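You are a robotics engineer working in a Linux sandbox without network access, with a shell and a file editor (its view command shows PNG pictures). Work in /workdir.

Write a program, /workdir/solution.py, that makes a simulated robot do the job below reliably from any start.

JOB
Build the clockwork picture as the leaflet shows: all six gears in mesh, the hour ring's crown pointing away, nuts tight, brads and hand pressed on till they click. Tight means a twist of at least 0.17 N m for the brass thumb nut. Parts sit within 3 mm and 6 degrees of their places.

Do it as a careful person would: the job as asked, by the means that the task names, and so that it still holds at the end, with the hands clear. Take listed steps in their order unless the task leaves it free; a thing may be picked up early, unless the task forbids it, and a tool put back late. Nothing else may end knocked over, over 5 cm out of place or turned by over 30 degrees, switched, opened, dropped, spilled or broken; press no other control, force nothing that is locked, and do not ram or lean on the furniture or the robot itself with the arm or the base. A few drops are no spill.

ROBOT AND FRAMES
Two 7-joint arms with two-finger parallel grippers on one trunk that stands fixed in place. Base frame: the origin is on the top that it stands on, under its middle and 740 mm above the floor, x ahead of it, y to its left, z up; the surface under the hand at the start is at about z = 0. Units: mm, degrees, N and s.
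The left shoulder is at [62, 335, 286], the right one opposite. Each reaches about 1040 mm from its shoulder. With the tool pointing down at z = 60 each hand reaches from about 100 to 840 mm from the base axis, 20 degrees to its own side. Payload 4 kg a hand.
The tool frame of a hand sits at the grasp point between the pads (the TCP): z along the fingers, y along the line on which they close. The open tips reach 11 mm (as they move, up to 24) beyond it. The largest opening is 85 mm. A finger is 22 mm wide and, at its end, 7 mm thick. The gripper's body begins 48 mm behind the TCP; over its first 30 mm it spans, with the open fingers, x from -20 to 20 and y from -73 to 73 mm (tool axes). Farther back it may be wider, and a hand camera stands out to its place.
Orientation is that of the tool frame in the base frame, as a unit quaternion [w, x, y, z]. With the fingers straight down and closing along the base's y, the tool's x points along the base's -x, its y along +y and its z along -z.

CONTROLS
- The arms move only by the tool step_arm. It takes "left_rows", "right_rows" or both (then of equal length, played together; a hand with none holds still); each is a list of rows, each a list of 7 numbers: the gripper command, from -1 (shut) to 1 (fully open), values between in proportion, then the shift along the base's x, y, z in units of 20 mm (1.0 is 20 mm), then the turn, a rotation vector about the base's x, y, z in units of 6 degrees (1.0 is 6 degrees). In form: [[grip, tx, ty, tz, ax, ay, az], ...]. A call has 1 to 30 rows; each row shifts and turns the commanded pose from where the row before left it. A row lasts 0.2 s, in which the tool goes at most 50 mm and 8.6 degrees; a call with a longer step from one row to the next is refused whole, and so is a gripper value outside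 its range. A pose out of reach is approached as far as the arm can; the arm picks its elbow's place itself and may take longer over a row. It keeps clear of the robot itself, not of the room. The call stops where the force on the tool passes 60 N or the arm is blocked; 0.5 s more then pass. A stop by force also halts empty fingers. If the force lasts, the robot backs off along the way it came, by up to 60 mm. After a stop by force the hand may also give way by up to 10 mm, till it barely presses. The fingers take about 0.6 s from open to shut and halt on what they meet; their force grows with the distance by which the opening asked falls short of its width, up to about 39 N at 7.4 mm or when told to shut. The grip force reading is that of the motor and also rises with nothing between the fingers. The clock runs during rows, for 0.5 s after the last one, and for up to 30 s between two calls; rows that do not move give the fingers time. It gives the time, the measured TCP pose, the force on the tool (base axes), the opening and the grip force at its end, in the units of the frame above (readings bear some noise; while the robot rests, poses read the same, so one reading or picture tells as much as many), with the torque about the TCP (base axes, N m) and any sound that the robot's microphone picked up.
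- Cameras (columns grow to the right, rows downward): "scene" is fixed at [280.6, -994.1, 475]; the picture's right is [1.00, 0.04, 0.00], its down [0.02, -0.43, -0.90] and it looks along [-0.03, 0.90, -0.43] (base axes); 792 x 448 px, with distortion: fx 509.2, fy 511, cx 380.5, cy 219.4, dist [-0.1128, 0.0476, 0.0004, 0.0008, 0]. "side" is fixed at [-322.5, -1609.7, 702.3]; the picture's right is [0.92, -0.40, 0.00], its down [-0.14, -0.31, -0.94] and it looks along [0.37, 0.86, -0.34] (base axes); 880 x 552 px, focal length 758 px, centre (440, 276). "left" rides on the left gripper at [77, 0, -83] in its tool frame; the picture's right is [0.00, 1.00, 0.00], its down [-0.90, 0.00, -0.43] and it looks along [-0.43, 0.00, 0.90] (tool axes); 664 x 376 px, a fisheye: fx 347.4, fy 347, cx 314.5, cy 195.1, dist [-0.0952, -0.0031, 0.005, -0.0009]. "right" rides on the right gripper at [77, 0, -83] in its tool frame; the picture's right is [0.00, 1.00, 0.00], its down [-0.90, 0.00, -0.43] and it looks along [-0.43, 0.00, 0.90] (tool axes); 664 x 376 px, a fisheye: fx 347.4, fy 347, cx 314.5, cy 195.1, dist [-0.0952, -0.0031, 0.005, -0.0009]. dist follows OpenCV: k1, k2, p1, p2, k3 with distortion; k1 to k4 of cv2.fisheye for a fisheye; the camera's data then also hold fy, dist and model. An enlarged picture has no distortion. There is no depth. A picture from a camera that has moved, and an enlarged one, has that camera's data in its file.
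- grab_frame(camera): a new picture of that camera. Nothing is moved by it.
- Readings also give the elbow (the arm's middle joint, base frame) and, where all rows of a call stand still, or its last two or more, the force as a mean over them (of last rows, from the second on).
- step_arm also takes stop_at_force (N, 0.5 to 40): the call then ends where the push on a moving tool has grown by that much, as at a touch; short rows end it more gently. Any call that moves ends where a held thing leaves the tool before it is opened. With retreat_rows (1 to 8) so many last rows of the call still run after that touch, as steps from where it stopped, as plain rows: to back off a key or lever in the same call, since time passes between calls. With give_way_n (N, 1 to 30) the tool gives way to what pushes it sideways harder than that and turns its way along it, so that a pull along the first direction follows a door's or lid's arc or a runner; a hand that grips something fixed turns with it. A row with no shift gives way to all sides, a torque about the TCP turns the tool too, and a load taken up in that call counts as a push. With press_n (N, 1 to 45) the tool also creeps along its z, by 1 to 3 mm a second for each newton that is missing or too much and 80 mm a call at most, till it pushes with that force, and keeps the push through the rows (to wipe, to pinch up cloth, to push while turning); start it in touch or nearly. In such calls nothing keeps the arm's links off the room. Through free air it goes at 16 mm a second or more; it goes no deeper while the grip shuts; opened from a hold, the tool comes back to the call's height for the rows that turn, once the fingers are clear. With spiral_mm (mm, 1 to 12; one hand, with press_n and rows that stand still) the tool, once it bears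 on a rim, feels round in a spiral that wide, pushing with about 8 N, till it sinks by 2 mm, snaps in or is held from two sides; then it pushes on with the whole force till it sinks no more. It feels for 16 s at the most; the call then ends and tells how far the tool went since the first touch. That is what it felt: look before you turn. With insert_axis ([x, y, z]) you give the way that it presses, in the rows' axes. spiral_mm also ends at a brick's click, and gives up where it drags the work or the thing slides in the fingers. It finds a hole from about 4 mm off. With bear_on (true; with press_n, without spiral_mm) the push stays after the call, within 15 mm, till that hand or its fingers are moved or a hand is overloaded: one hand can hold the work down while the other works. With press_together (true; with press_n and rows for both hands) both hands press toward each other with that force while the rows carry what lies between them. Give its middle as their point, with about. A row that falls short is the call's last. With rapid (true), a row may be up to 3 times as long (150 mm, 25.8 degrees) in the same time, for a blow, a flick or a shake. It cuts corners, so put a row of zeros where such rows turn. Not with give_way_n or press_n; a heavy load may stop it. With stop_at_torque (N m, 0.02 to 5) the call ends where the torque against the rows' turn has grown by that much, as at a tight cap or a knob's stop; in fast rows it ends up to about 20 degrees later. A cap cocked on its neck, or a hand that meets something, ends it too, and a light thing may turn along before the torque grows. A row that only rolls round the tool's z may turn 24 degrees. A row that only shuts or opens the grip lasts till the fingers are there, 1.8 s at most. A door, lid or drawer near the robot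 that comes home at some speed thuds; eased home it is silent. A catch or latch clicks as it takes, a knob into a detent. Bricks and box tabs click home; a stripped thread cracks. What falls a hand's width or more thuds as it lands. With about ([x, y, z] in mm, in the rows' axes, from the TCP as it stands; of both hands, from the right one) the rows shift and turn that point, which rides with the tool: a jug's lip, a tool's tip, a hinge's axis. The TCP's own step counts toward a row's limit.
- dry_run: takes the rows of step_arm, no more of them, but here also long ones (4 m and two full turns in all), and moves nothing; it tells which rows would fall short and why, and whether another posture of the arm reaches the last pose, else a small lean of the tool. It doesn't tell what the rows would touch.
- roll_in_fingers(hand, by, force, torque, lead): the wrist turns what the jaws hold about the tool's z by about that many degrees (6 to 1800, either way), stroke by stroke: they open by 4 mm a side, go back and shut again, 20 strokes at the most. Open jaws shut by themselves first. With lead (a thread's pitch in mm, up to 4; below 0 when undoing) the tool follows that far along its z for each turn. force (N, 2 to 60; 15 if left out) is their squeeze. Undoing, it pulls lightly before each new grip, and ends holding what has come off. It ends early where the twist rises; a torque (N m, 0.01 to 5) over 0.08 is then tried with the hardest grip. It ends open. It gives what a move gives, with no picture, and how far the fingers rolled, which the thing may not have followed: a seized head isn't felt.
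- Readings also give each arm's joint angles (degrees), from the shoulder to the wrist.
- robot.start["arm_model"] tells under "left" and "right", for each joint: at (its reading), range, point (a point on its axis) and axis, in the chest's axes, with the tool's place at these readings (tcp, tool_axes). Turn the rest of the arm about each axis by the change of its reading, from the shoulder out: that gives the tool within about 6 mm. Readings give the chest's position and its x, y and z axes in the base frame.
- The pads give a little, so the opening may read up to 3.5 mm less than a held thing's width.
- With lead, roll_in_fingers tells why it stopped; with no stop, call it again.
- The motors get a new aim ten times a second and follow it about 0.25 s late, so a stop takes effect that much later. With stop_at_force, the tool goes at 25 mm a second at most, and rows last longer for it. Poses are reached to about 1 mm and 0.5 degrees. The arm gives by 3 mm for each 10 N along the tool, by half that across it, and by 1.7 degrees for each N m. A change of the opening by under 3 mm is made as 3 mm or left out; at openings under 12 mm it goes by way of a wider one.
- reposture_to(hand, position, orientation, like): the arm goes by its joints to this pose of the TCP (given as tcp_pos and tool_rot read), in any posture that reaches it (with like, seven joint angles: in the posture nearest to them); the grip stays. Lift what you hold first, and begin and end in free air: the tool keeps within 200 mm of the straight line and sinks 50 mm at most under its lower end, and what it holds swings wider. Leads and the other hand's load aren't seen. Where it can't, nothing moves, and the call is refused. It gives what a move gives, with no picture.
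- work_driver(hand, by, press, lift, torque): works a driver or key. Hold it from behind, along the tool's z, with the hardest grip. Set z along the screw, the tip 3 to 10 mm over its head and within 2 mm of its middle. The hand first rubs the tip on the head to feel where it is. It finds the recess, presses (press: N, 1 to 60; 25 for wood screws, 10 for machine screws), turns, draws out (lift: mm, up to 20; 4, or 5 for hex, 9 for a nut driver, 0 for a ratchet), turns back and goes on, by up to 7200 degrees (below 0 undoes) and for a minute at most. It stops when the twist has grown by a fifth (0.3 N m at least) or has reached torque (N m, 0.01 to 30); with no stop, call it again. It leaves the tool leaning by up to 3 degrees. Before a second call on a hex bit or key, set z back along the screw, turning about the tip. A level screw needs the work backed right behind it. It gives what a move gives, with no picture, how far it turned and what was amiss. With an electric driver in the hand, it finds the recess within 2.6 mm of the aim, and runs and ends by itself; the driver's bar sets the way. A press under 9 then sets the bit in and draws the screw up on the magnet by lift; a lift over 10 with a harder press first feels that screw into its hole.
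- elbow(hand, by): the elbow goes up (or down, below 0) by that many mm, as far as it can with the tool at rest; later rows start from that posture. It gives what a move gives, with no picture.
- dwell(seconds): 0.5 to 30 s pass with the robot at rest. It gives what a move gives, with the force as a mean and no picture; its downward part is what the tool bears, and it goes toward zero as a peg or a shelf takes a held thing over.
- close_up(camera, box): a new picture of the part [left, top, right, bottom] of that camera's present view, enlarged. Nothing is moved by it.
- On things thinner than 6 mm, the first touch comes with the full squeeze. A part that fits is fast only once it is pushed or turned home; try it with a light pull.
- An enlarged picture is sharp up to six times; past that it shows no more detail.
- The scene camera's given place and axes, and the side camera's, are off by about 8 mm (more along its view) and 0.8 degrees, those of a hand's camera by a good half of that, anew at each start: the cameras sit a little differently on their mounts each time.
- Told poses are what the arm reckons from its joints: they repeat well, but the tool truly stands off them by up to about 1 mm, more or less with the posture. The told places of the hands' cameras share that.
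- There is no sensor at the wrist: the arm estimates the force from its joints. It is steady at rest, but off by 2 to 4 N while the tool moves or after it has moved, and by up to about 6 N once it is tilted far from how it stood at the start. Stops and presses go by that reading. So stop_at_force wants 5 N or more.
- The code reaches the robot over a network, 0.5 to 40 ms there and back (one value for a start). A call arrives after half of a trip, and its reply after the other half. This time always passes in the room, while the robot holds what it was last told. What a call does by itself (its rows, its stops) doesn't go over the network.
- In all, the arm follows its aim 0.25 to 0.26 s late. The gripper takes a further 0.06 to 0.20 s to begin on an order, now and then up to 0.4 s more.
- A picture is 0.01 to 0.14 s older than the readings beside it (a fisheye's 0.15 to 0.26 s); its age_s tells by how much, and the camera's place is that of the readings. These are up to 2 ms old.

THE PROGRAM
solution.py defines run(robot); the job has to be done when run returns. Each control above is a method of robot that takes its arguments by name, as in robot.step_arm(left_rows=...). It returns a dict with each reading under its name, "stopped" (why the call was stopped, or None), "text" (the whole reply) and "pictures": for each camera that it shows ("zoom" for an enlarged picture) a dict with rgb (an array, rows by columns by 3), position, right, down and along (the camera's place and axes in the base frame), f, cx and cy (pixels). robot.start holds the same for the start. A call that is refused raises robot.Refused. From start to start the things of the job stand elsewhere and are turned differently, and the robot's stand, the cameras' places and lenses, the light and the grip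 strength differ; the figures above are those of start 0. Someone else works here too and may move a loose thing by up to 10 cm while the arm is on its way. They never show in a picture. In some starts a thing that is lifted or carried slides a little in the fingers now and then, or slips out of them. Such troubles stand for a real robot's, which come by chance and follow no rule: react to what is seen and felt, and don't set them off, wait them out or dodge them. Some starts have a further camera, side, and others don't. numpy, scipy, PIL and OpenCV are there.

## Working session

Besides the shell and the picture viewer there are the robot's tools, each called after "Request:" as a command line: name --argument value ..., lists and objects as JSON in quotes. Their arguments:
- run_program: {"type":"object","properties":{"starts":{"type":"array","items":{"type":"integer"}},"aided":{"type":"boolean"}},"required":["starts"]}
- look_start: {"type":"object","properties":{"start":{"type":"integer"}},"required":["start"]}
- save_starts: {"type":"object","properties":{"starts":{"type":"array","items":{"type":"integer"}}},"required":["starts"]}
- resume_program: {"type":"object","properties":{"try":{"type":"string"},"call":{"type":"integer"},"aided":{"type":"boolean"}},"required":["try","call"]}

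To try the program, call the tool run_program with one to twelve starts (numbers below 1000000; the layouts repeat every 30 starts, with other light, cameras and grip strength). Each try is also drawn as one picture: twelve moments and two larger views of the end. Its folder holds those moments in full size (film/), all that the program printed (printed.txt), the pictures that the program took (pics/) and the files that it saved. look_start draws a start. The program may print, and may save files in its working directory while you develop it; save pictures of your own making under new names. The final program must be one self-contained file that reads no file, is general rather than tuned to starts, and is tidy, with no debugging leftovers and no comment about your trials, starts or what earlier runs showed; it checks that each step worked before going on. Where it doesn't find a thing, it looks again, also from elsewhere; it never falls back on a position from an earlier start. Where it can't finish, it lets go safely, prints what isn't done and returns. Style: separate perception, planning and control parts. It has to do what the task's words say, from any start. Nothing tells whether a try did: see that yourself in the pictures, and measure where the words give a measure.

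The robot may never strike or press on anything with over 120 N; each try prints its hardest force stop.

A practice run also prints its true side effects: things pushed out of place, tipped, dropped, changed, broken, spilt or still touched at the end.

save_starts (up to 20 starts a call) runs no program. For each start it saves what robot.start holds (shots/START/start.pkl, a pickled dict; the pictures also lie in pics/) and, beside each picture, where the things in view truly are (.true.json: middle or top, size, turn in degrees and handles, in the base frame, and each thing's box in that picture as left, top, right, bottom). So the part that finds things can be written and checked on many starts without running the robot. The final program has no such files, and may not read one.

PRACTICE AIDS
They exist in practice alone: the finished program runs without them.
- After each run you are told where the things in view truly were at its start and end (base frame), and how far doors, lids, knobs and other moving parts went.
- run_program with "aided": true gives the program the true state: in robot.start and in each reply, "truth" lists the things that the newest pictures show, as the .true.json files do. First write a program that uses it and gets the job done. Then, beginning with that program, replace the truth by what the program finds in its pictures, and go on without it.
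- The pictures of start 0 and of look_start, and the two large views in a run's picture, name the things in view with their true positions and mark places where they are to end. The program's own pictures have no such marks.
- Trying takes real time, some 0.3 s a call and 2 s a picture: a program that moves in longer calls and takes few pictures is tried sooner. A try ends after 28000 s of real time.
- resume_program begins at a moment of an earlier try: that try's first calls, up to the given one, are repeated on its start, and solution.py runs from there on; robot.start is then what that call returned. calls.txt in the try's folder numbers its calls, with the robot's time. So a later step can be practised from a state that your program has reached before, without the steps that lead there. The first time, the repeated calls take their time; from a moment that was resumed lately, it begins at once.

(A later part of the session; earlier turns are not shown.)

View /workdir/pics/m.png

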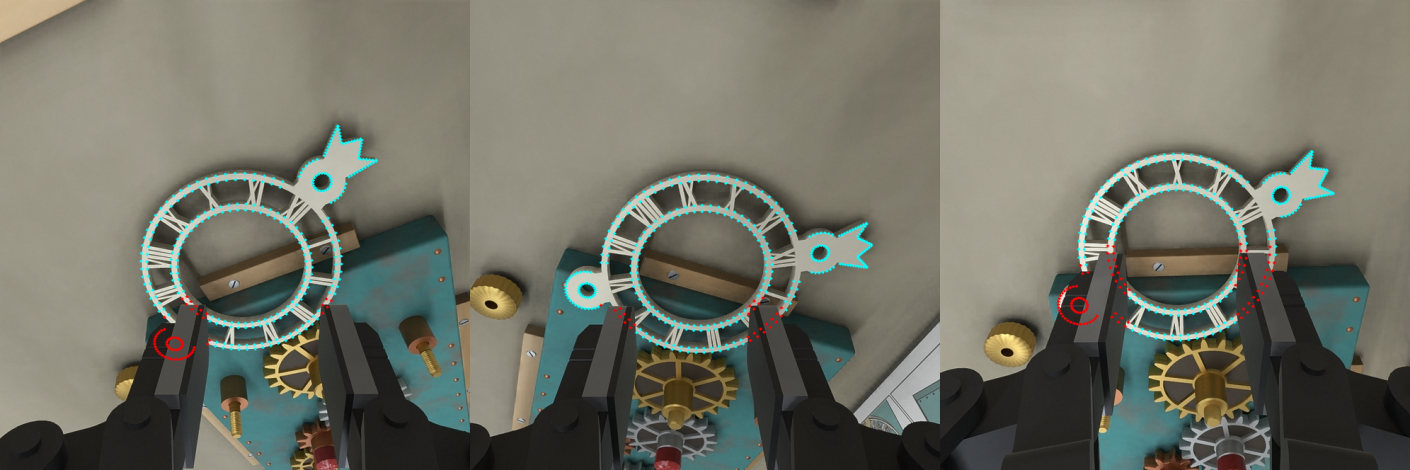

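```bash
cd /workdir && ls && ls src dev runs && wc -l src/*.py && cat solution.py
```

```text
dev
pics
runs
shots
solution.py
src
start0
dev:
__pycache__
ba0.py
ba1.py
ba2.py
build.py
ends.py
flips_solution.py
leaf.py
lib0.py
meas.py
meas2.py
meas3.py
meas4.py
mont.py
obs.pkl
off.py
ringheld.pkl
rows.pkl
solution_v030.py
solution_v039.py
src_v025
src_v027
src_v030
src_v036
sub.py
t1.py
t10.py
t11.py
t12.py
t13.py
t14.py
t15.py
t16.py
t17.py
t2.py
t3.py
t3b.py
t4.py
t5.py
t6.py
t7.py
t8.py
t9.py
tl.py
wrap.py
x.pkl

runs:
002_start4
003_start4
004_start4
005_start4
006_start4
007_start4
008_start4
009_start6
010_start6
011_start6
012_start0
012_start1
012_start3
012_start8
013_start6
014_start6
015_start6
016_start6
017_start6
018_start6
019_start6
020_start6
021_start6
022_start6
023_start0
023_start1
023_start2
023_start3
024_start3
025_start4
025_start5
025_start6
025_start7
025_start8
025_start9
026_start4
027_start4
028_start4
029_start34
029_start35
029_start37
029_start38
029_start39
029_start6
030_start30
030_start31
030_start32
030_start33
031_start33
031_start63
032_start63
033_start63
034_start60
034_start62
034_start65
034_start68
035_start60
036_start1
036_start2
036_start4
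036_start5
036_start7
036_start9
037_start9
038_start9
039_start90
039_start91
039_start93
039_start97
040_start10
040_start11
040_start12
040_start13
040_start14
041_start15
041_start16
041_start17
041_start18
041_start19
042_start15
042_start17
043_start15

src:
a_geometry.py
b_kit.py
c_view.py
d_scene.py
e_reach.py
f_plan.py
g_control.py
h_job.py
  118 src/a_geometry.py
  195 src/b_kit.py
  306 src/c_view.py
  186 src/d_scene.py
   76 src/e_reach.py
  380 src/f_plan.py
  165 src/g_control.py
  518 src/h_job.py
 1944 total
exec(open('/workdir/dev/wrap.py').read())
ATTEMPTS=22
def run(robot):
    def then(b):
        global STEPS
        STEPS=STEPS[:14]; b.build()
    juggle([(-10,148,30),(5,120,10),(0,95,0),(1,73,0),(-20,170,50),(10,55,15)])
    devrun(robot,('042_start15',424),then)
```

```bash
cd /workdir && cat src/a_geometry.py src/b_kit.py
```

```text
"""Builds the clockwork picture: gears, brads, spacers, hour ring, thumb nuts and hand, in the leaflet's order.

Parts of this file: geometry, the kit, perception, planning, control, the job.
Lengths are in mm and angles in degrees; a pose is a 4 x 4 matrix.
"""
import contextlib
import copy
import functools
import itertools
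from dataclasses import dataclass, field

import cv2
import numpy as np
from numpy.lib.stride_tricks import sliding_window_view
from scipy.optimize import least_squares
from scipy.spatial.transform import Rotation

# ======================================================================== geometry

UP = np.array([0.0, 0.0, 1.0])


def turn(vector):
    """Rotation matrix of a rotation vector."""
    return cv2.Rodrigues(np.radians(np.asarray(vector, float)))[0]


def turn_vector(rotation):
    return Rotation.from_matrix(rotation).as_rotvec(degrees=True)


def pose_of(position, rotation=np.eye(3)):
    pose = np.eye(4)
    pose[:3, :3], pose[:3, 3] = rotation, position
    return pose


def upright(position, yaw=0.0):
    return pose_of(position, turn(UP * yaw))


def moved(pose, shift):
    return pose_of(pose[:3, 3] + shift, pose[:3, :3])


def at_height(pose, height):
    return moved(pose, UP * (height - pose[2, 3]))


def nudged(pose, change):
    """The pose shifted and turned along its own axes by six numbers."""
    return pose @ pose_of(change[:3], turn(change[3:]))


def apply(pose, points):
    return np.asarray(points, float) @ pose[:3, :3].T + pose[:3, 3]


def inverse(pose):
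    return pose_of(-pose[:3, :3].T @ pose[:3, 3], pose[:3, :3].T)


def difference(start, goal):
    """The shift and the turn that lead from one pose to another."""
    return goal[:3, 3] - start[:3, 3], turn_vector(goal[:3, :3] @ start[:3, :3].T)


def gap(start, goal):
    """How far two poses lie apart; a degree counts as a mm."""
    return max(np.linalg.norm(part) for part in difference(start, goal))


def bearing(vector):
    return float(np.degrees(np.arctan2(vector[1], vector[0])))


def heading(angle):
    return np.array([np.cos(np.radians(angle)), np.sin(np.radians(angle)), 0.0])


def yaw_of(pose):
    return bearing(pose[:, 0])


def lean_of(pose):
    return float(np.degrees(np.arccos(np.clip(pose[2, 2], -1, 1))))


def overturned(pose):
    return lean_of(pose) > 25


def aslant(pose):
    """Whether the z axis points neither up nor down."""
    return 10 < lean_of(pose) < 170


def spun(pose, point, angle):
    """The pose turned about the upright line through this point."""
    return upright(point, angle) @ moved(pose, -point)


def wrap(angle, period=360.0):
    return (angle + period / 2) % period - period / 2


def apart(a, b):
    """Level distance between two points."""
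    return float(np.hypot(a[0] - b[0], a[1] - b[1]))


def box_points(xs, ys, zs):
    return np.array(list(itertools.product(xs, ys, zs)), float)


def drum_points(centre, radius, bottom, top):
    return np.array([heading(angle) * radius + [*centre[:2], z] for angle in range(0, 360, 30) for z in (bottom, top)])


# ======================================================================== the kit

RIM, TOP, UNDER = 0.0, 1.0, -1.0  # an edge shows from all sides, or only from above or below


def circle(radius, z, kind=RIM, centre=(0, 0), count=48, span=(0, 360)):
    """Edge samples, one a row: point, outward normal, kind."""
    normals = np.array([heading(a) for a in span[0] + (np.arange(count) + 0.5) * (span[1] - span[0]) / count])
    return np.c_[normals * radius + [*centre, z], normals, np.full(count, kind)]


def outline(corners, z, kind=RIM, spacing=1.6):
    """Edge samples along a line of corners that runs anticlockwise."""
    rows = []
    for a, b in zip(np.array(corners[:-1], float), np.array(corners[1:], float)):
        length = np.linalg.norm(b - a)
        count = max(1, round(length / spacing))
        normal = np.array([b[1] - a[1], a[0] - b[0]]) / length
        rows += [[*(a + (b - a) * (k + 0.5) / count), z, *normal, 0, kind] for k in range(count)]
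    return np.array(rows)


def mirrored(half):
    return [(x, -y) for x, y in half] + [(x, y) for x, y in half[::-1] if y]


def repeated(sector, count):
    """The corners of one sector, repeated all the way round."""
    corners = [(turn(UP * 360 * k / count) @ [x, y, 0])[:2] for k in range(count) for x, y in sector]
    return corners + corners[:1]


@dataclass(eq=False)
class Shape:
    """A kind of part in its own frame, whose origin is the middle of its underside."""
    name: str
    colour: str
    swatch: tuple       # radius and height of a circle that shows its colour
    radius: float
    height: float
    period: float       # the turn after which it looks the same; 0 if it is round
    face: float         # the height of its most telling edges
    edges: np.ndarray
    posts: list         # upright cylinders (x, y, radius, top) that together cover it
    grip_width: float
    grip_height: float  # how far above its underside the fingertips end
    drums: tuple = ()   # solid cylinders (radius, bottom, top) round its axis; the first is its waist
    dome: tuple = ()    # the profile (radius, height) of its cap
    tumbles: tuple = ()  # the lean, and the roll round its axis, of each way in which it may lie after a fall

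    @property
    def waist(self):
        return UP * (np.mean(self.drums[0][1:]) if self.drums else 0)

    @property
    def walls(self):
        """Its round faces, as the two ends of their profiles."""
        return [((r, bottom), (r, top)) for r, bottom, top in self.drums] + list(zip(self.dome, self.dome[1:]))

    def depth(self, rotation):
        """How far below its waist it reaches when it is turned like this."""
        hull = np.vstack([self.edges[:, :3], UP * 0, UP * self.height])
        return -((hull - self.waist) @ rotation[2, :3]).min()

    def lying(self, point, rotation):
        """Its pose when it is turned like this and lies on a level surface, its waist over this point of it."""
        return pose_of(point + UP * self.depth(rotation) - rotation @ self.waist, rotation)

    def attitudes(self, fallen):
        """The rotations in which it may be found."""
        return [np.eye(3)] + [turn(UP * yaw) @ turn([0, lean, 0]) @ turn(UP * roll)
                              for lean, roll in (self.tumbles if fallen else ())
                              for yaw in range(0, 360 if lean < 170 else 1, 60)]


def gear(name, colour, teeth, arbor=False):
    pitch = 1.5 * teeth
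    root, hub, height = pitch - 3.75, 22.0 if arbor else 14.0, 28.0 if arbor else 14.0
    spoked = teeth > 10
    edges = [circle(7.3, hub, TOP), circle(8.0, hub - 0.7), circle(2.85, 0, UNDER, count=32)]
    edges += [circle(9.4, 0, UNDER)] * spoked
    edges.append(circle(3.1, height, TOP, count=24) if arbor else circle(2.85, hub, TOP, count=32))
    for z, kind, widths, rim in ((5.9, TOP, (1.92, 1.4, 0.62), 1.7), (0.1, UNDER, (2.2, 1.87, 0.83), 2.45)):
        tooth = mirrored(list(zip((root - 0.05, pitch, pitch + 2.42), widths)))
        edges += [outline(repeated(tooth, teeth), z, kind, spacing=2.2)] + [circle(root - rim, z, kind)] * spoked
    return Shape(name, colour, swatch=(5.8, hub), radius=pitch + 2.5, height=height, period=360 / teeth, face=5.9,
                 edges=np.vstack(edges), posts=[(0, 0, pitch + 2.5, 6.0), (0, 0, 8.0, height)], grip_width=16.0,
                 grip_height=7.5, drums=((pitch + 2.2, 0, 6), (8.0, 6, hub - 0.7), (4.0, hub, height - 0.5)),
                 tumbles=((20, 0), (40, 0), (180, 0), (142, 0) if arbor else (90, 180 / teeth)))


def hour_ring():
    """The crown lies on the x axis."""
    edges = [circle(radius, 5.0, count=30, span=(start + 14, start + 166))
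             for radius in (44.85, 42.25) for start in (0, 180)]
    edges += [circle(radius, 5.0, count=56) for radius in (29.0, 31.7)]
    edges += [circle(3.8, 5.0, centre=(x, 0), count=20) for x in (-53, 53)]
    edges += [circle(9.8, 5.0, centre=(-53, 0), count=26, span=(60, 300))]
    edges += [circle(9.8, 5.0, centre=(53, 0), count=7, span=span) for span in ((50, 120), (240, 310))]
    edges += [outline(mirrored([(61.0, 6.7), (73.7, 11.0), (69.2, 4.7), (75.8, 0)]), 5.0, spacing=1.2)]
    posts = [(0, 0, 45.0, 5.0), (-53, 0, 10.0, 5.0), (53, 0, 10.0, 5.0), (66, 0, 13.0, 5.0)]
    return Shape("hour ring", "ivory", swatch=(43.5, 5.0), radius=76.0, height=5.0, period=360, face=5.0,
                 edges=np.vstack(edges), posts=posts, grip_width=19.6, grip_height=0.7,
                 tumbles=tuple((16, roll) for roll in range(0, 360, 60)))


def enamel_brad():
    rosette = repeated([(8.25, 0), (7.53, 2.02)], 12)
    edges = [outline(rosette, 8.4, spacing=1.0), circle(8.0, 0), circle(1.3, 10.7, TOP, count=12),
             circle(2.7, 0, UNDER, count=40)]
    return Shape("enamel brad", "red", swatch=(4.0, 9.5), radius=8.3, height=11.0, period=30, face=8.2,
                 edges=np.vstack(edges), posts=[(0, 0, 8.3, 11.0)], grip_width=16.0, grip_height=2.0,
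                 drums=((8.0, 0, 8.2),), dome=((8.0, 8.5), (5.3, 10.4), (0, 11.1)), tumbles=((90, 0), (180, 0)))


def spacer():
    edges = [circle(7.5, 14.0), circle(7.5, 0), circle(3.45, 14.0, TOP, count=40), circle(3.45, 0, UNDER, count=40)]
    return Shape("copper spacer", "copper", swatch=(5.5, 14.0), radius=7.5, height=14.0, period=0, face=14.0,
                 edges=np.vstack(edges), posts=[(0, 0, 7.5, 14.0)], grip_width=15.0, grip_height=3.5,
                 drums=((7.5, 0, 14),), tumbles=((90, 0),))


def thumb_nut():
    knurl = repeated([(12.82, 0), (12.1, 1.59)], 24)
    edges = [outline(knurl, 12.95), outline(knurl, 4.4), circle(7.3, 0), circle(3.34, 14.0, TOP),
             circle(3.34, 0, UNDER)]
    return Shape("brass thumb nut", "brass", swatch=(7.0, 14.0), radius=12.8, height=14.0, period=15, face=13.0,
                 edges=np.vstack(edges), posts=[(0, 0, 12.8, 14.0)], grip_width=25.0, grip_height=3.5,
                 drums=((12.5, 4.4, 12.95), (7.3, 0, 4.4)), tumbles=((90, 0), (180, 0), (39, 0)))


def clock_hand():
    """The pointer lies on the x axis."""
    pointer = mirrored([(8.5, 1.6), (22.7, 1.25), (25.5, 5.0), (37.5, 0)])
    edges = [circle(8.0, 9.0), circle(8.0, 0, count=32), outline(pointer, 2.0, TOP, spacing=1.2),
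             outline(pointer, 0, UNDER, spacing=1.2)]
    return Shape("clock hand", "black", swatch=(4.0, 10.5), radius=38.0, height=11.0, period=360, face=9.0,
                 edges=np.vstack(edges), posts=[(0, 0, 8.0, 11.0), (16, 0, 8.0, 2.0), (30, 0, 8.0, 2.0)],
                 grip_width=16.0, grip_height=2.5, drums=((8.0, 2, 9), (8.0, 0, 2.4)),
                 tumbles=((90, 83), (90, -83), (90, 180), (180, 0), (166, 0)))


GEARS = [gear("largest brass gear", "brass", 20, arbor=True), gear("large pewter gear", "pewter", 18),
         gear("smallest copper gear", "copper", 10), gear("medium brass gear", "brass", 14),
         gear("small pewter gear", "pewter", 12), gear("broad copper gear", "copper", 16)]
BRAD, SPACER, RING, NUT, HAND = enamel_brad(), spacer(), hour_ring(), thumb_nut(), clock_hand()
KIT = {**{shape: 1 for shape in GEARS}, BRAD: 5, SPACER: 2, RING: 1, NUT: 2, HAND: 1}
LUG = 53.0  # from the ring's middle to its holes
BAND, BAND_WIDTH = 35.9, 18.0  # the radius and the width of its band, as flat pads meet it
BATTEN_TOP = 9.0  # the ring comes on two battens
BATTENS = box_points((-24, 24), range(-40, 41, 8), (0,))

# Colours as log ratios to the table's: red to green, blue to green, and green itself.
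COLOURS = {"brass": (0.12, -0.45, 0.0), "pewter": (-0.05, 0.12, 0.25), "copper": (0.36, -0.24, -0.25),
           "red": (0.8, 0.1, -0.7), "ivory": (-0.03, 0.06, 0.35), "black": (-0.05, 0.16, -1.0)}
COLOUR_SPREAD = (0.17, 0.12, 0.42)

# The board's frame lies in the middle of its face: x away from the robot, y to the left.
BOARD_TOP = 18.0
BOARD_HALF = np.array([80.0, 130.0])
# Half sizes and tops of the board and of the cleats round it.
BOARD_BLOCKS = [(*BOARD_HALF + 1, BOARD_TOP), (91.0, 61.0, 10.0), (41.0, 141.0, 10.0)]
PINS = [(0.0, 72.0), (12.04, 15.37), (-23.1, -9.24), (-32.65, -44.88), (5.3, -57.21), (31.71, -91.02)]
STUDS = [(53.0, 72.0), (-53.0, 72.0)]
RIVETS = box_points((-72, 72), [y for y in range(-120, 121, 20) if y not in (60, 80)], (0,))


@dataclass(eq=False)
class Place:
    """Where a part belongs on the board."""
    shape: Shape
    point: tuple
    seat: float   # the height of its underside when it is home
    mouth: float  # the height of the top of what it goes onto
    rest: float = 2.0   # how far above its seat it may stop when it is slipped on
    fast: bool = False  # whether it ends fixed to the board


STEPS = ([Place(shape, pin, 20.0, 39.0 if shape is GEARS[0] else 41.0) for shape, pin in zip(GEARS, PINS)]
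         + [Place(BRAD, pin, 34.5, 41.0, rest=4.0, fast=True) for pin in PINS[1:]]
         + [Place(SPACER, stud, 18.0, 50.0) for stud in STUDS]
         + [Place(RING, PINS[0], 32.0, 50.0)]
         + [Place(NUT, stud, 37.0, 50.0, rest=9.0, fast=True) for stud in STUDS]
         + [Place(HAND, PINS[0], 42.0, 48.0, rest=4.0, fast=True)])
GEAR_THICKNESS = 6.0
THREAD_PITCH = 1.0
NUT_TORQUE, NUT_PROOF = 0.3, 0.22  # N m; both lie well above what is asked, as the wrist's reading scatters

# The leaflet's frame lies under the middle of its lower edge. Its teal patches are counted from its top left corner.
LEAFLET_WIDTH, LEAFLET_LENGTH, LEAFLET_LEAN, EASEL_DEPTH = 408.0, 295.0, 32.0, 200.0
LEAFLET_FOOT = 6.0  # how far before that edge its face would meet the table
LEAFLET_PATCHES = [(14, 80, 63, 103), (95, 399, 60, 115), (9, 145, 148, 199), (170, 237, 150, 185),
                   (248, 315, 150, 185), (326, 393, 150, 185), (14, 80, 235, 270), (95, 165, 240, 283),
                   (172, 272, 218, 272), (286, 393, 216, 280)]
```

```bash
cd /workdir && cat src/c_view.py src/d_scene.py
```

```text
# ======================================================================== perception


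class View:
    """A picture from a hand's camera, and where that camera was."""

    def __init__(self, picture, mount):
        axes = np.array([picture["right"], picture["down"], picture["along"]], float).T
        self.told = pose_of(picture["position"], Rotation.from_matrix(axes).as_matrix())
        self.pose = self.told @ mount
        self.focal = np.array([picture["f"], picture.get("fy", picture["f"])], float)
        self.centre = np.array([picture["cx"], picture["cy"]], float) - 0.5
        self.fisheye = picture["dist"] if picture.get("model") == "fisheye" else None
        self.rgb = np.asarray(picture["rgb"])
        lit = cv2.blur(self.rgb.max(axis=2), (3, 3)) > 6
        self.usable = cv2.erode(lit.astype(np.uint8), np.ones((5, 5), np.uint8), borderValue=0)
        level = max(np.median(self.rgb[lit]), 30.0) if lit.any() else 30.0
        self.tone = np.sqrt(self.rgb.astype(np.float32) / np.float32(level)) * 100

    def at(self, pose):
        """The same lens in another place."""
        other = copy.copy(self)
        other.pose = pose
        return other

    @property
    def eye(self):
        return self.pose[:3, 3]

    def project(self, points):
        local = (np.asarray(points, float) - self.eye) @ self.pose[:3, :3]
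        if self.fisheye is None:
            return local[..., :2] / np.maximum(local[..., 2:], 1e-3) * self.focal + self.centre
        off = np.linalg.norm(local[..., :2], axis=-1, keepdims=True) + 1e-9
        angle = np.arctan2(off, local[..., 2:])
        bent = angle * (1 + sum(k * np.minimum(angle, 1.3) ** (2 * i + 2) for i, k in enumerate(self.fisheye)))
        return local[..., :2] / off * bent * self.focal + self.centre

    def scale(self, point):
        """Pixels to the mm at this point."""
        return self.focal[0] / np.linalg.norm(np.asarray(point) - self.eye)

    def sample(self, image, pixels):
        grid = np.clip(pixels, -9, 9999).astype(np.float32)
        grid = grid if grid.ndim == 3 else grid[None]
        values = cv2.remap(image, grid[..., 0], grid[..., 1], cv2.INTER_LINEAR)
        return values if pixels.ndim == 3 else values[0]

    def sees(self, pixels):
        return self.sample(self.usable, pixels) > 0

    def plane(self, pose, half, step):
        """Pixels of a grid in the pose's xy plane, x along its columns and y along its rows."""
        xs, ys = (np.arange(-round(h / step), round(h / step) + 1) * step for h in np.broadcast_to(half, 2))
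        grid = np.stack([*np.meshgrid(xs, ys), np.zeros((len(ys), len(xs)))], axis=-1)
        return self.project(apply(pose, grid))

    def without(self, bodies):
        """The picture, less what these convex bodies cover; each is given by its corners."""
        other = copy.copy(self)
        other.usable = self.usable.copy()
        shares = np.linspace(0, 1, 5)[:, None, None, None]
        for corners in bodies:
            points = (corners[None, :, None] * shares + corners[None, None] * (1 - shares)).reshape(-1, 3)
            points = points[(points - self.eye) @ self.pose[:3, 2] > 5]
            if len(points) > 2:
                pixels = np.clip(self.project(points), -9999, 9999).round().astype(np.int32)
                cv2.fillConvexPoly(other.usable, cv2.convexHull(pixels), 0)
        return other


def tip_reach(opening):
    """How far the fingertips stand beyond the TCP."""
    return float(np.interp(opening, [0, 16, 30, 50, 70, 85], [24.0, 24.4, 23.7, 21.1, 16.2, 11.0]))


def finger_bodies(opening):
    """Convex bodies in the tool frame that cover the fingers and the palm."""
    tip, gap = tip_reach(opening), opening / 2 - 0.4
    bodies = [box_points((-22, 22), (-42, 42), (-50, -90)), box_points((-12, 12), (-12, 12), (-30, -60))]
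    for side in (-1, 1):
        pad = box_points((-11.6, 11.6), (side * gap, side * (gap + 8.6)), (tip + 0.5, tip - 39))
        back = box_points((-8, 8), (side * gap, side * (gap + 16)), (tip - 5, tip - 39))
        links = np.vstack([box_points((-16, 16), (side * (gap + 3), side * (gap + 33)), (tip - 38,)),
                           box_points((-21, 21), (side * 4, side * 74), (-62,))])
        bodies += [pad, back, links]
    return bodies


def silhouette(shape, eye):
    """Points and tangents of the lines along which the sight from this eye grazes the shape's round faces."""
    rows, off = [], np.hypot(*eye[:2])
    for ((r0, z0), (r1, z1)), side in itertools.product(shape.walls, (-1, 1)) if off > 1.3 * abs(eye[2]) else ():
        graze = (r0 + (r1 - r0) / (z1 - z0) * (eye[2] - z0)) / off
        if abs(graze) < 0.9:
            outwards = heading(bearing(eye) + side * np.degrees(np.arccos(graze)))
            foot, line = outwards * r0 + UP * z0, outwards * (r1 - r0) + UP * (z1 - z0)
            length = np.linalg.norm(line)
            rows += [[*(foot + line * way / length), *line / length] for way in np.arange(0.8, length - 0.5, 0.7)]
    return np.array(rows).reshape(-1, 6)


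def visible_edges(shape, pose, view):
    """Points and tangents, in the shape's frame, of those of its edges that it does not itself hide."""
    eye = apply(inverse(pose), view.eye)
    sights = eye - shape.edges[:, :3]
    edges = shape.edges[shape.edges[:, 6] * sights[:, 2] > -0.1 * np.linalg.norm(sights, axis=1)]
    points, tangents = np.hsplit(np.r_[np.c_[edges[:, :3], np.cross(UP, edges[:, 3:6])], silhouette(shape, eye)], 2)
    rays = (eye - points) / np.linalg.norm(eye - points, axis=1, keepdims=True)
    way = points + rays * np.geomspace(1, 32, 12)[:, None, None]
    off, height = np.hypot(way[..., 0], way[..., 1]), way[..., 2]
    shown = np.ones(len(points), bool)
    for radius, bottom, top in shape.drums:
        shown &= ~((off < radius - 0.5) & (height > bottom + 0.2) & (height < top - 0.2)).any(axis=0)
    return points[shown], tangents[shown]


def edge_field(view, pose, half, step):
    """The picture's edges on a plane, as vectors of twice their angle and of length up to 1, and what is in view."""
    pixels = view.plane(pose, half, step)
    blur = max(0.5 * step * view.scale(pose[:3, 3]), 0.6)
    flat = cv2.GaussianBlur(view.sample(cv2.GaussianBlur(view.tone, (0, 0), blur), pixels), (0, 0), 0.7)
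    gx, gy = cv2.Sobel(flat, cv2.CV_32F, 1, 0) / 8, cv2.Sobel(flat, cv2.CV_32F, 0, 1) / 8
    xx, yy, xy = (gx * gx).sum(axis=2), (gy * gy).sum(axis=2), (gx * gy).sum(axis=2)
    seen = cv2.erode(view.sees(pixels).astype(np.uint8), np.ones((3, 3), np.uint8))
    return np.array([(xx - yy) / (xx + yy + 9), 2 * xy / (xx + yy + 9), np.ones_like(xx)], np.float32) * seen


def match(view, shape, guess, reach, spin):
    """Slides and spins the shape on the level to where its edges suit the picture best."""
    step = float(np.clip(shape.radius / 45, 0.35, 0.7))
    centre = apply(guess, shape.waist if overturned(guess) else UP * shape.face)
    eye = view.eye - centre
    size = int((shape.radius + 18 + reach) / step) + 6
    picture = edge_field(view, pose_of(centre), size * step, step)

    def posed(angle, middle):
        return moved(spun(guess, centre, angle), [*middle * step, 0])

    def flatten(pose, points):
        points = apply(pose, points) - centre
        return eye[:2] + (points[:, :2] - eye[:2]) * (eye[2] / (eye[2] - points[:, 2:]))

    def slide(angle, middle, span):
        pose = posed(angle, middle)
        points, tangents = visible_edges(shape, pose, view)
        flat = flatten(pose, points)
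        along = flatten(pose, points + 0.1 * tangents) - flat
        doubled = 2 * np.arctan2(along[:, 0], -along[:, 1])
        cells = np.clip(np.round(flat / step).astype(int) + size - span, 0, 2 * (size - span))
        windows = sliding_window_view(picture, (2 * span + 1,) * 2, axis=(1, 2))[:, cells[:, 1], cells[:, 0]]
        scores = sum(np.tensordot(wave(doubled).astype(np.float32), part, 1)
                     for wave, part in zip((np.cos, np.sin), windows))
        _, score, _, cell = cv2.minMaxLoc(scores / np.maximum(windows[2].sum(axis=0), 0.4 * len(points)))
        return score, angle, middle + np.array(cell) - span

    spin = spin if aslant(guess) else min(spin, shape.period / 2)
    pace = np.degrees(1.5 * step / shape.radius)
    angles = np.linspace(-spin, spin, 1 + 2 * int(spin / pace + 0.5)) if spin > pace else [0.0]
    few = angles[::1 + len(angles) // (16 if aslant(guess) else 7)]
    middle = max((slide(angle, np.zeros(2), int(reach / step)) for angle in few), key=lambda one: one[0])[2]
    return posed(*max((slide(angle, middle, 4) for angle in angles), key=lambda one: one[0])[1:])


def find_edges(view, shape, pose, reach):
    """For each visible sample the likeliest edge across it: points, pixels, normals, and which samples are in view."""
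    own, tangents = visible_edges(shape, pose, view)
    pixels = view.project(apply(pose, own))
    along = view.project(apply(pose, own + 0.05 * tangents)) - pixels
    normals = along[:, ::-1] * [1, -1] / (np.linalg.norm(along, axis=1, keepdims=True) + 1e-12)
    scale = view.scale(pose[:3, 3])
    blur, width = max(0.7, 0.07 * scale), max(reach * scale, 1.5)
    offsets = np.linspace(-width, width, 25)
    lines = pixels[:, None] + offsets[None, :, None] * normals[:, None]
    smooth = cv2.GaussianBlur(view.tone, (0, 0), blur)
    lead = normals[:, None] * blur
    strength = np.linalg.norm(view.sample(smooth, lines + lead) - view.sample(smooth, lines - lead), axis=2)
    before, here, after = strength[:, :-2], strength[:, 1:-1], strength[:, 2:]
    merit = here * (here >= before) * (here > after) * (1 - 0.7 * (offsets[1:-1] / width) ** 2)
    peak = (np.arange(len(own)), merit.argmax(axis=1))
    fine = 0.5 * (before[peak] - after[peak]) / np.minimum(before[peak] - 2 * here[peak] + after[peak], -1e-6)
    found = pixels + normals * (offsets[1:-1][peak[1]] + fine * (offsets[1] - offsets[0]))[:, None]
    seen = view.sees(lines[:, ::12]).all(axis=1)
    good = seen & (merit[peak] > 2.5)
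    return own[good], found[good], normals[good], seen


@dataclass
class Fit:
    pose: np.ndarray
    support: int = 0      # how many samples lie on an edge
    quality: float = 0.0  # their share of the samples in view
    extent: float = 0.0   # their share of the samples that face the camera

    @property
    def good(self):
        return self.quality > 0.6 and self.extent > 0.3


def refine(view, shape, start, prior, slack, pivot=None, coarse=()):
    """Fits all six freedoms to the edges; slack tells how far each may lie from the prior, in the pivot's frame."""
    def posed(change):
        return nudged(pivot, change) @ inverse(pivot) @ prior

    def misses(change):
        return ((view.project(apply(posed(change), points)) - pixels) * normals).sum(axis=1) / scale

    pivot = prior if pivot is None else pivot
    change = np.ravel(difference(np.eye(4), inverse(pivot) @ start @ inverse(prior) @ pivot))
    scale = view.scale(start[:3, 3])
    noise, stiffness = max(0.12, 0.35 / scale), 1 / np.square(slack)
    for reach in (*coarse, 1.0, 0.6, 0.35, 0.3):
        points, pixels, normals, seen = find_edges(view, shape, posed(change), reach)
        if len(points) < 8:
            return Fit(start)
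        for _ in range(4):
            miss = misses(change)
            slopes = np.stack([(misses(change + 0.01 * unit) - miss) / 0.01 for unit in np.eye(6)], axis=1)
            weights = 1 / (1 + (miss / max(noise, reach / 3)) ** 2) / (3 * noise) ** 2
            change = change - np.linalg.solve(slopes.T @ (slopes * weights[:, None]) + np.diag(stiffness),
                                              slopes.T @ (weights * miss) + stiffness * change)
    support = (np.abs(misses(change)) < 1.7 * noise).sum()
    return Fit(posed(change), support, support / seen.sum(), support / len(seen))


def measure_resting(view, shape, guess, reach, spin):
    """Fits a part that lies as the guess does, or else one that leans on something."""
    rolls = (0, 1 / 3, 2 / 3) if aslant(guess) and 0 < shape.period < 360 else (0,)
    found = match(view, shape, guess, reach, spin)
    starts = [nudged(found, [0, 0, 0, 0, 0, roll * shape.period]) for roll in rolls]

    def best(slack, coarse=()):
        fits = [refine(view, shape, one, one, slack, pose_of(apply(one, shape.waist)), coarse) for one in starts]
        return max(fits, key=lambda fit: fit.extent)

    lying = best((2, 2, 0.2, 0.2, 0.2, 5) if lean_of(guess) < 1 else (2, 2, 0.4, 4, 4, 8))
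    leaning = lying if lying.quality > 0.72 else best((3, 3, 3, 10, 10, 10), (2.5, 2, 1.5) * (shape.radius > 15))
    return leaning if leaning.extent > lying.extent + 0.08 else lying


def measure_held(view, shape, guess, pinch, slack):
    """Fits a part in the fingers, allowing more than the slack if it has slid or swung."""
    fit = refine(view, shape, match(view, shape, guess, 8, 15), guess, slack, pinch)
    if fit.quality > 0.68 and np.linalg.norm(difference(guess, fit.pose)[0]) < 1.6:
        return fit
    for sunk, swing in itertools.product((0, 2.5, 5), (0, -4, 4) if shape is RING else (0,)):
        slid = moved(nudged(pinch, [0, 0, 0, 0, swing, 0]) @ inverse(pinch) @ guess, -UP * sunk)
        other = refine(view, shape, match(view, shape, slid, 8, 15), slid, (6, 1, 4, 1, 6, 8), pinch)
        fit = max(fit, other, key=lambda one: one.extent)
    return fit


def measure_on_pin(view, shape, seat, travel):
    """Fits a part that sits in this seat or hangs up to travel above it."""
    best = Fit(seat)
    for height in np.arange(0, travel + 3, 5.0):
        guess = moved(seat, UP * height)
        fit = refine(view, shape, match(view, shape, guess, 5, 25), guess, (0.6, 0.6, 4, 2, 2, 30))
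        if fit.extent > best.extent and fit.pose[2, 3] > seat[2, 3] - 4:
            best = fit
        if best.quality > 0.7 and best.good and abs(best.pose[2, 3] - guess[2, 3]) < 2.5:
            break
    return best


def colour_miss(rgb, table, colour):
    """How far these colours lie from a part's, going by the table's; 1 is the usual scatter."""
    red, green, blue = np.moveaxis(np.log((rgb + 4.0) / (table + 4.0)), -1, 0)
    return np.linalg.norm((np.stack([red - green, blue - green, green], -1) - COLOURS[colour]) / COLOUR_SPREAD, axis=-1)


def has_colour(view, shape, pose):
    """Whether the part differs from the table round it as its kind should."""
    middle = apply(pose, shape.waist)
    swatch = apply(pose, circle(*shape.swatch)[:, :3])
    if overturned(pose):
        swatch = circle(3.5, 0)[:, :3] + middle if aslant(pose) else apply(pose, circle(5.5, 0)[:, :3])
    table = view.project(circle(shape.posts[0][2] + 12, 0, centre=middle[:2])[:, :3])
    table = table[view.sees(table)]
    if len(table) < 8:
        return False
    own, around = (np.median(view.sample(view.rgb, pixels), axis=0) for pixels in (view.project(swatch), table))
    return colour_miss(own, around, shape.colour) < (3 if overturned(pose) else 2)


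def locate(view, shape, points, reach, fallen):
    """The best fit of this kind of part lying near any of these points; None if none will do."""
    fits = [measure_resting(view, shape, shape.lying(point, attitude), reach, 32 if aslant(attitude) else 180)
            for point in points for attitude in shape.attitudes(fallen)]
    best = max(fits, key=lambda fit: fit.quality * fit.extent)
    trace("      fits", shape.name, [(round(lean_of(fit.pose)), round(bearing(fit.pose[:, 2])), round(float(fit.pose[2,3])), round(float(fit.quality), 2), round(float(fit.extent), 2)) for fit in sorted(fits, key=lambda fit: -fit.quality * fit.extent)[:4]]) if fallen else None
    return best if best.extent > 0.5 and best.quality > (0.7 if aslant(best.pose) else 0.6) else None


def identify(view, middle, radius, lost):
    """The kind and pose of the part in this spot of the table, or None; the lost kind may lie any way up."""
    best = (0.0, None)
    for shape in KIT:
        if (0.4 if shape is lost else 0.55) * shape.radius - 2 < radius < 1.4 * shape.radius + 14:
            points = [np.r_[middle[:2], height] for height in ((BATTEN_TOP, 0.0) if shape is RING else (0.0,))]
            reach = 8 + 0.45 * shape.radius + 0.6 * max(radius - shape.radius, 0)
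            fit = locate(view, shape, points, reach, shape is lost)
            if fit and fit.quality * fit.support > best[0] and has_colour(view, shape, fit.pose):
                best = (fit.quality * fit.support, (shape, fit.pose))
    return best[1]

def tealness(view, blur):
    red, green, _ = cv2.split(cv2.GaussianBlur(view.rgb.astype(np.float32), (0, 0), blur))
    return (green - red) / (green + red + 10)


def teal_share(view, full):
    """From 0 for what is as teal as the table to 1 for what is more so by full."""
    teal = tealness(view, 1.0)
    return np.clip((teal - np.median(teal[view.usable > 0]) - 0.03) / full, 0, 1).astype(np.float32)


def peaks_of(image, least):
    """Column and row of each of its peaks, the highest first."""
    cells = np.argwhere((image > least) & (image == cv2.dilate(image, np.ones((13, 13), np.uint8))))
    return [cell[::-1] for cell in sorted(cells, key=lambda cell: -image[tuple(cell)])]


def rough_board(views):
    """The board's pose to within a centimetre, from its teal face; None if it is not in view."""
    step, margin, best = 4.0, 4, (0.55, None)
    inside = np.ones((2 * int(BOARD_HALF[1] / step) + 1, 2 * int(BOARD_HALF[0] / step) + 1), np.float32)
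    pattern = np.pad(inside, margin, constant_values=-1) / inside.size
    shares = [teal_share(view, 0.2) for view in views]
    for yaw in range(-45, 46, 2):
        frame = upright([350, 0, BOARD_TOP], yaw)
        total, count = 0, 1e-3
        for view, share in zip(views, shares):
            pixels = view.plane(frame, (360, 520), step)
            total, count = total + view.sample(share, pixels) * view.sees(pixels), count + view.sees(pixels)
        scores = cv2.matchTemplate((total / count).astype(np.float32), pattern, cv2.TM_CCORR)
        _, score, _, cell = cv2.minMaxLoc(scores)
        if score > best[0]:
            best = (score, frame @ upright([*(np.array(cell) - (np.array(scores.shape[::-1]) - 1) / 2) * step, 0]))
    return best[1]


def find_dots(view, board, margin):
    """Small copper dots on the board's face, as points in the board's frame."""
    step = 0.35
    pixels = view.plane(board, BOARD_HALF + margin, step)
    flat = cv2.GaussianBlur(-view.sample(tealness(view, 0.6), pixels), (0, 0), 0.5 / step)
    ring = cv2.circle(np.zeros((21, 21), np.uint8), (10, 10), 9, 1)
    lift = (flat - cv2.dilate(flat, ring)) * cv2.erode(view.sees(pixels).astype(np.uint8), ring)
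    peaks = (lift > 0.05) & (flat == cv2.dilate(flat, np.ones((9, 9), np.uint8)))
    dots = []
    for row, column in np.argwhere(peaks[8:-8, 8:-8]) + 8:
        patch = flat[row - 8:row + 9, column - 8:column + 9]
        moments = cv2.moments(np.clip(patch - flat[row, column] + 0.7 * lift[row, column], 0, 0.35 * lift[row, column]))
        cell = np.array([column, row]) - 8 + np.array([moments["m10"], moments["m01"]]) / moments["m00"]
        dots.append([*(cell - (np.array(flat.shape[::-1]) - 1) / 2) * step, 0])
    return np.array(dots).reshape(-1, 3)


def find_rivets(view, board, rough=False):
    """The rivets that show, as their points in the board's frame and their pixels."""
    reach = 30 if rough else 6
    dots = find_dots(view, board, reach)
    best = (0, [], [])
    for size, yaw in itertools.product(np.arange(0.93, 1.07, 0.01), range(-5, 6)) if rough else [(1, 0)]:
        offsets = (dots[None] - apply(upright(np.zeros(3), yaw), RIVETS * size)[:, None]).reshape(-1, 3)
        pairs = np.flatnonzero(np.linalg.norm(offsets, axis=1) < reach)
        votes = np.clip(1 - (np.linalg.norm(offsets[pairs, None] - offsets[pairs], axis=2) / 2.5) ** 2, 0, 1)
        if len(pairs) and votes.sum(axis=1).max() > best[0]:
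            best = (votes.sum(axis=1).max(), *np.divmod(pairs[votes[votes.sum(axis=1).argmax()] > 0], len(dots)))
    return RIVETS[best[1]], view.project(apply(board, dots[best[2]]))


def rivet_misses(view, board, points, pixels):
    """How far the seen rivets lie from those of this board pose, in tenths of a mm."""
    return 10 * (view.project(apply(board, points)) - pixels).ravel() / view.scale(board[:3, 3])


def fit_board(view, board):
    """The board's pose as this picture shows it, near the given one; None if too few rivets show."""
    points, pixels = find_rivets(view, board)
    if len(points) < 3:
        return None
    slack = np.array([1.5, 1.5, 0.4, 0.12, 0.12, 0.5])
    fit = least_squares(lambda change: np.r_[rivet_misses(view, nudged(board, change), points, pixels), change / slack],
                        np.zeros(6), loss="soft_l1", f_scale=2.0)
    return nudged(board, fit.x)


def calibrate(sightings, board):
    """The camera's true seat on the hand and the board's pose, from rivets seen from several sides."""
    def board_at(values):
        return nudged(board, [*values[6:8], 0, 0, 0, values[8]])

    def misses(values):
        seats = values[:6] + values[9:].reshape(-1, 6) * [0.3, 0.3, 0.3, 0.06, 0.06, 0.06]
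        seen = [rivet_misses(view.at(nudged(view.told, seat)), board_at(values), points, pixels)
                for (view, points, pixels), seat in zip(sightings, seats)]
        return np.concatenate(seen + [values[9:], values[:6] / [8, 8, 8, 0.6, 0.6, 0.6]])

    values = least_squares(misses, np.zeros(9 + 6 * len(sightings))).x
    fit = least_squares(misses, values, loss="soft_l1", f_scale=2.0)
    return nudged(np.eye(4), fit.x[:6]), board_at(fit.x), float(np.sqrt(np.mean(np.minimum(fit.fun ** 2, 100)))) / 10


def covered_spots(view, board):
    """Points of the board's face that something hides, the most hidden first."""
    step = 2.0
    pixels = view.plane(board, BOARD_HALF - 4, step)
    covered = (view.sample(teal_share(view, 0.2), pixels) < 0.08) & view.sees(pixels)
    share = cv2.GaussianBlur(covered.astype(np.float32), (0, 0), 4, borderType=cv2.BORDER_CONSTANT)
    trace("    covered", [(((cell - (np.array(share.shape[::-1]) - 1) / 2) * step).tolist(), round(float(share[cell[1], cell[0]]), 2)) for cell in peaks_of(share, 0.15)[:5]])
    return [apply(board, [*(cell - (np.array(share.shape[::-1]) - 1) / 2) * step, 0]) for cell in peaks_of(share, 0.3)]


def find_leaflet(views):
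    """The leaflet's pose, from the teal patches printed on it; None if it is not in view."""
    step = 6.0
    pattern = np.full((int(LEAFLET_LENGTH / step), int(LEAFLET_WIDTH / step) + 1), -1, np.float32)
    for left, right, top, bottom in np.round(np.array(LEAFLET_PATCHES) / step).astype(int):
        pattern[top:bottom, left:right] = 1
    slope = np.array([np.sin(np.radians(LEAFLET_LEAN)), 0, np.cos(np.radians(LEAFLET_LEAN))])
    axes = np.c_[[0, -1, 0], -slope, np.cross([0, 1, 0], slope)]
    face = pose_of(slope * LEAFLET_LENGTH / 2 - [LEAFLET_FOOT, 0, 0], axes)
    shares = [teal_share(view, 0.06) for view in views]

    def slide(distance, yaw):
        frame, scores = upright(heading(yaw) * distance, yaw), 0
        for view, share in zip(views, shares):
            pixels = view.plane(frame @ face, (900, LEAFLET_LENGTH / 2), step)[:len(pattern)]
            scores += cv2.matchTemplate(view.sample(share, pixels) * view.sees(pixels), pattern, cv2.TM_CCORR)[0]
        side = ((len(scores) - 1) / 2 - scores.argmax()) * step
        return float(scores.max()) / (pattern > 0).sum(), distance, yaw, frame @ upright([0, side, 0])

    rough = sorted((slide(distance, yaw) for distance in range(210, 770, 16) for yaw in range(-40, 41, 5)),
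                   key=lambda found: -found[0])
    best = max((slide(distance + further, yaw + more) for _, distance, yaw, _ in rough[:3]
                for further in range(-12, 13, 3) for more in range(-4, 5)), key=lambda found: found[0])
    trace("leaflet", best[0])
    return best[3] if best[0] > 0.7 else None


def easel_corners(leaflet):
    """Corners of a body that covers the leaflet and its easel, with a margin except at its foot."""
    back, top = (LEAFLET_LENGTH + 6) * heading(90 - LEAFLET_LEAN)[:2]
    sides = (-LEAFLET_WIDTH / 2 - 6, LEAFLET_WIDTH / 2 + 6)
    return apply(leaflet, np.vstack([box_points((-1, EASEL_DEPTH + 6), sides, (0,)),
                                     box_points((back - 12, back + 6), sides, (top,))]))


class Chart:
    """A picture as a map of the table."""

    STEP, FRAME = 2.0, upright([280, 0, 5])

    def __init__(self, view):
        pixels = view.plane(self.FRAME, (480, 900), self.STEP)
        sharpness = np.minimum(*(np.linalg.norm(np.gradient(pixels, axis=axis), axis=2) for axis in (0, 1))) / self.STEP
        self.eye, self.rgb = view.eye, view.sample(view.rgb, pixels)
        self.seen = view.sees(pixels) & (sharpness > 0.33)
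        core = self.rgb[150:-150, 130:-90][self.seen[150:-150, 130:-90]]
        self.table = np.median(core, axis=0) if len(core) > 500 else None  # the colour of the bare table

    def point(self, cell):
        return apply(self.FRAME, [*(np.array(cell) - (np.array(self.seen.shape[::-1]) - 1) / 2) * self.STEP, 0])

    def blobs(self):
        """Things that stand free on the table, as middle and radius, the nearest first."""
        flat = np.where(self.seen[..., None], self.rgb, self.table).astype(np.uint8)
        colour = cv2.GaussianBlur(np.log(flat.astype(np.float32) + 8), (0, 0), 0.8)
        contrast = colour - np.log(cv2.medianBlur(flat, 61).astype(np.float32) + 8)
        odd = ((np.abs(contrast).max(axis=2) > 0.25) | (np.ptp(contrast, axis=2) > 0.14)) & self.seen
        odd = cv2.morphologyEx(odd.astype(np.uint8), cv2.MORPH_CLOSE, np.ones((3, 3), np.uint8))
        bare = (np.ptp(colour - np.log(self.table + 8), axis=2) < 0.12) & (odd == 0)
        blobs = []
        for contour in cv2.findContours(odd, cv2.RETR_EXTERNAL, cv2.CHAIN_APPROX_NONE)[0]:
            cell, radius = cv2.minEnclosingCircle(contour)
            area = cv2.contourArea(cv2.convexHull(contour))
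            if area * self.STEP ** 2 < 90 or radius * self.STEP > 95 or area < 0.55 * radius ** 2:
                continue
            around = cv2.circle(np.zeros_like(odd), np.round(cell).astype(int), int(radius) + 5, 1, 3) * self.seen > 0
            if bare[around].sum() > 0.65 * around.sum():
                blobs.append((self.point(cell), radius * self.STEP))
        return sorted(blobs, key=lambda blob: apart(blob[0], self.eye))

    def spots(self, colour, table):
        """Points that have a part's colour, whatever lies round them, the likeliest first."""
        like = np.exp(-colour_miss(self.rgb, table, colour) ** 2 / 4) * self.seen
        like = cv2.GaussianBlur(like.astype(np.float32), (0, 0), 2.2)
        trace("    spots", [(self.point(cell)[:2].round().tolist(), round(float(like[cell[1], cell[0]]), 2)) for cell in peaks_of(like, 0.2)[:4]])
        return [self.point(cell) for cell in peaks_of(like, 0.2)]
```

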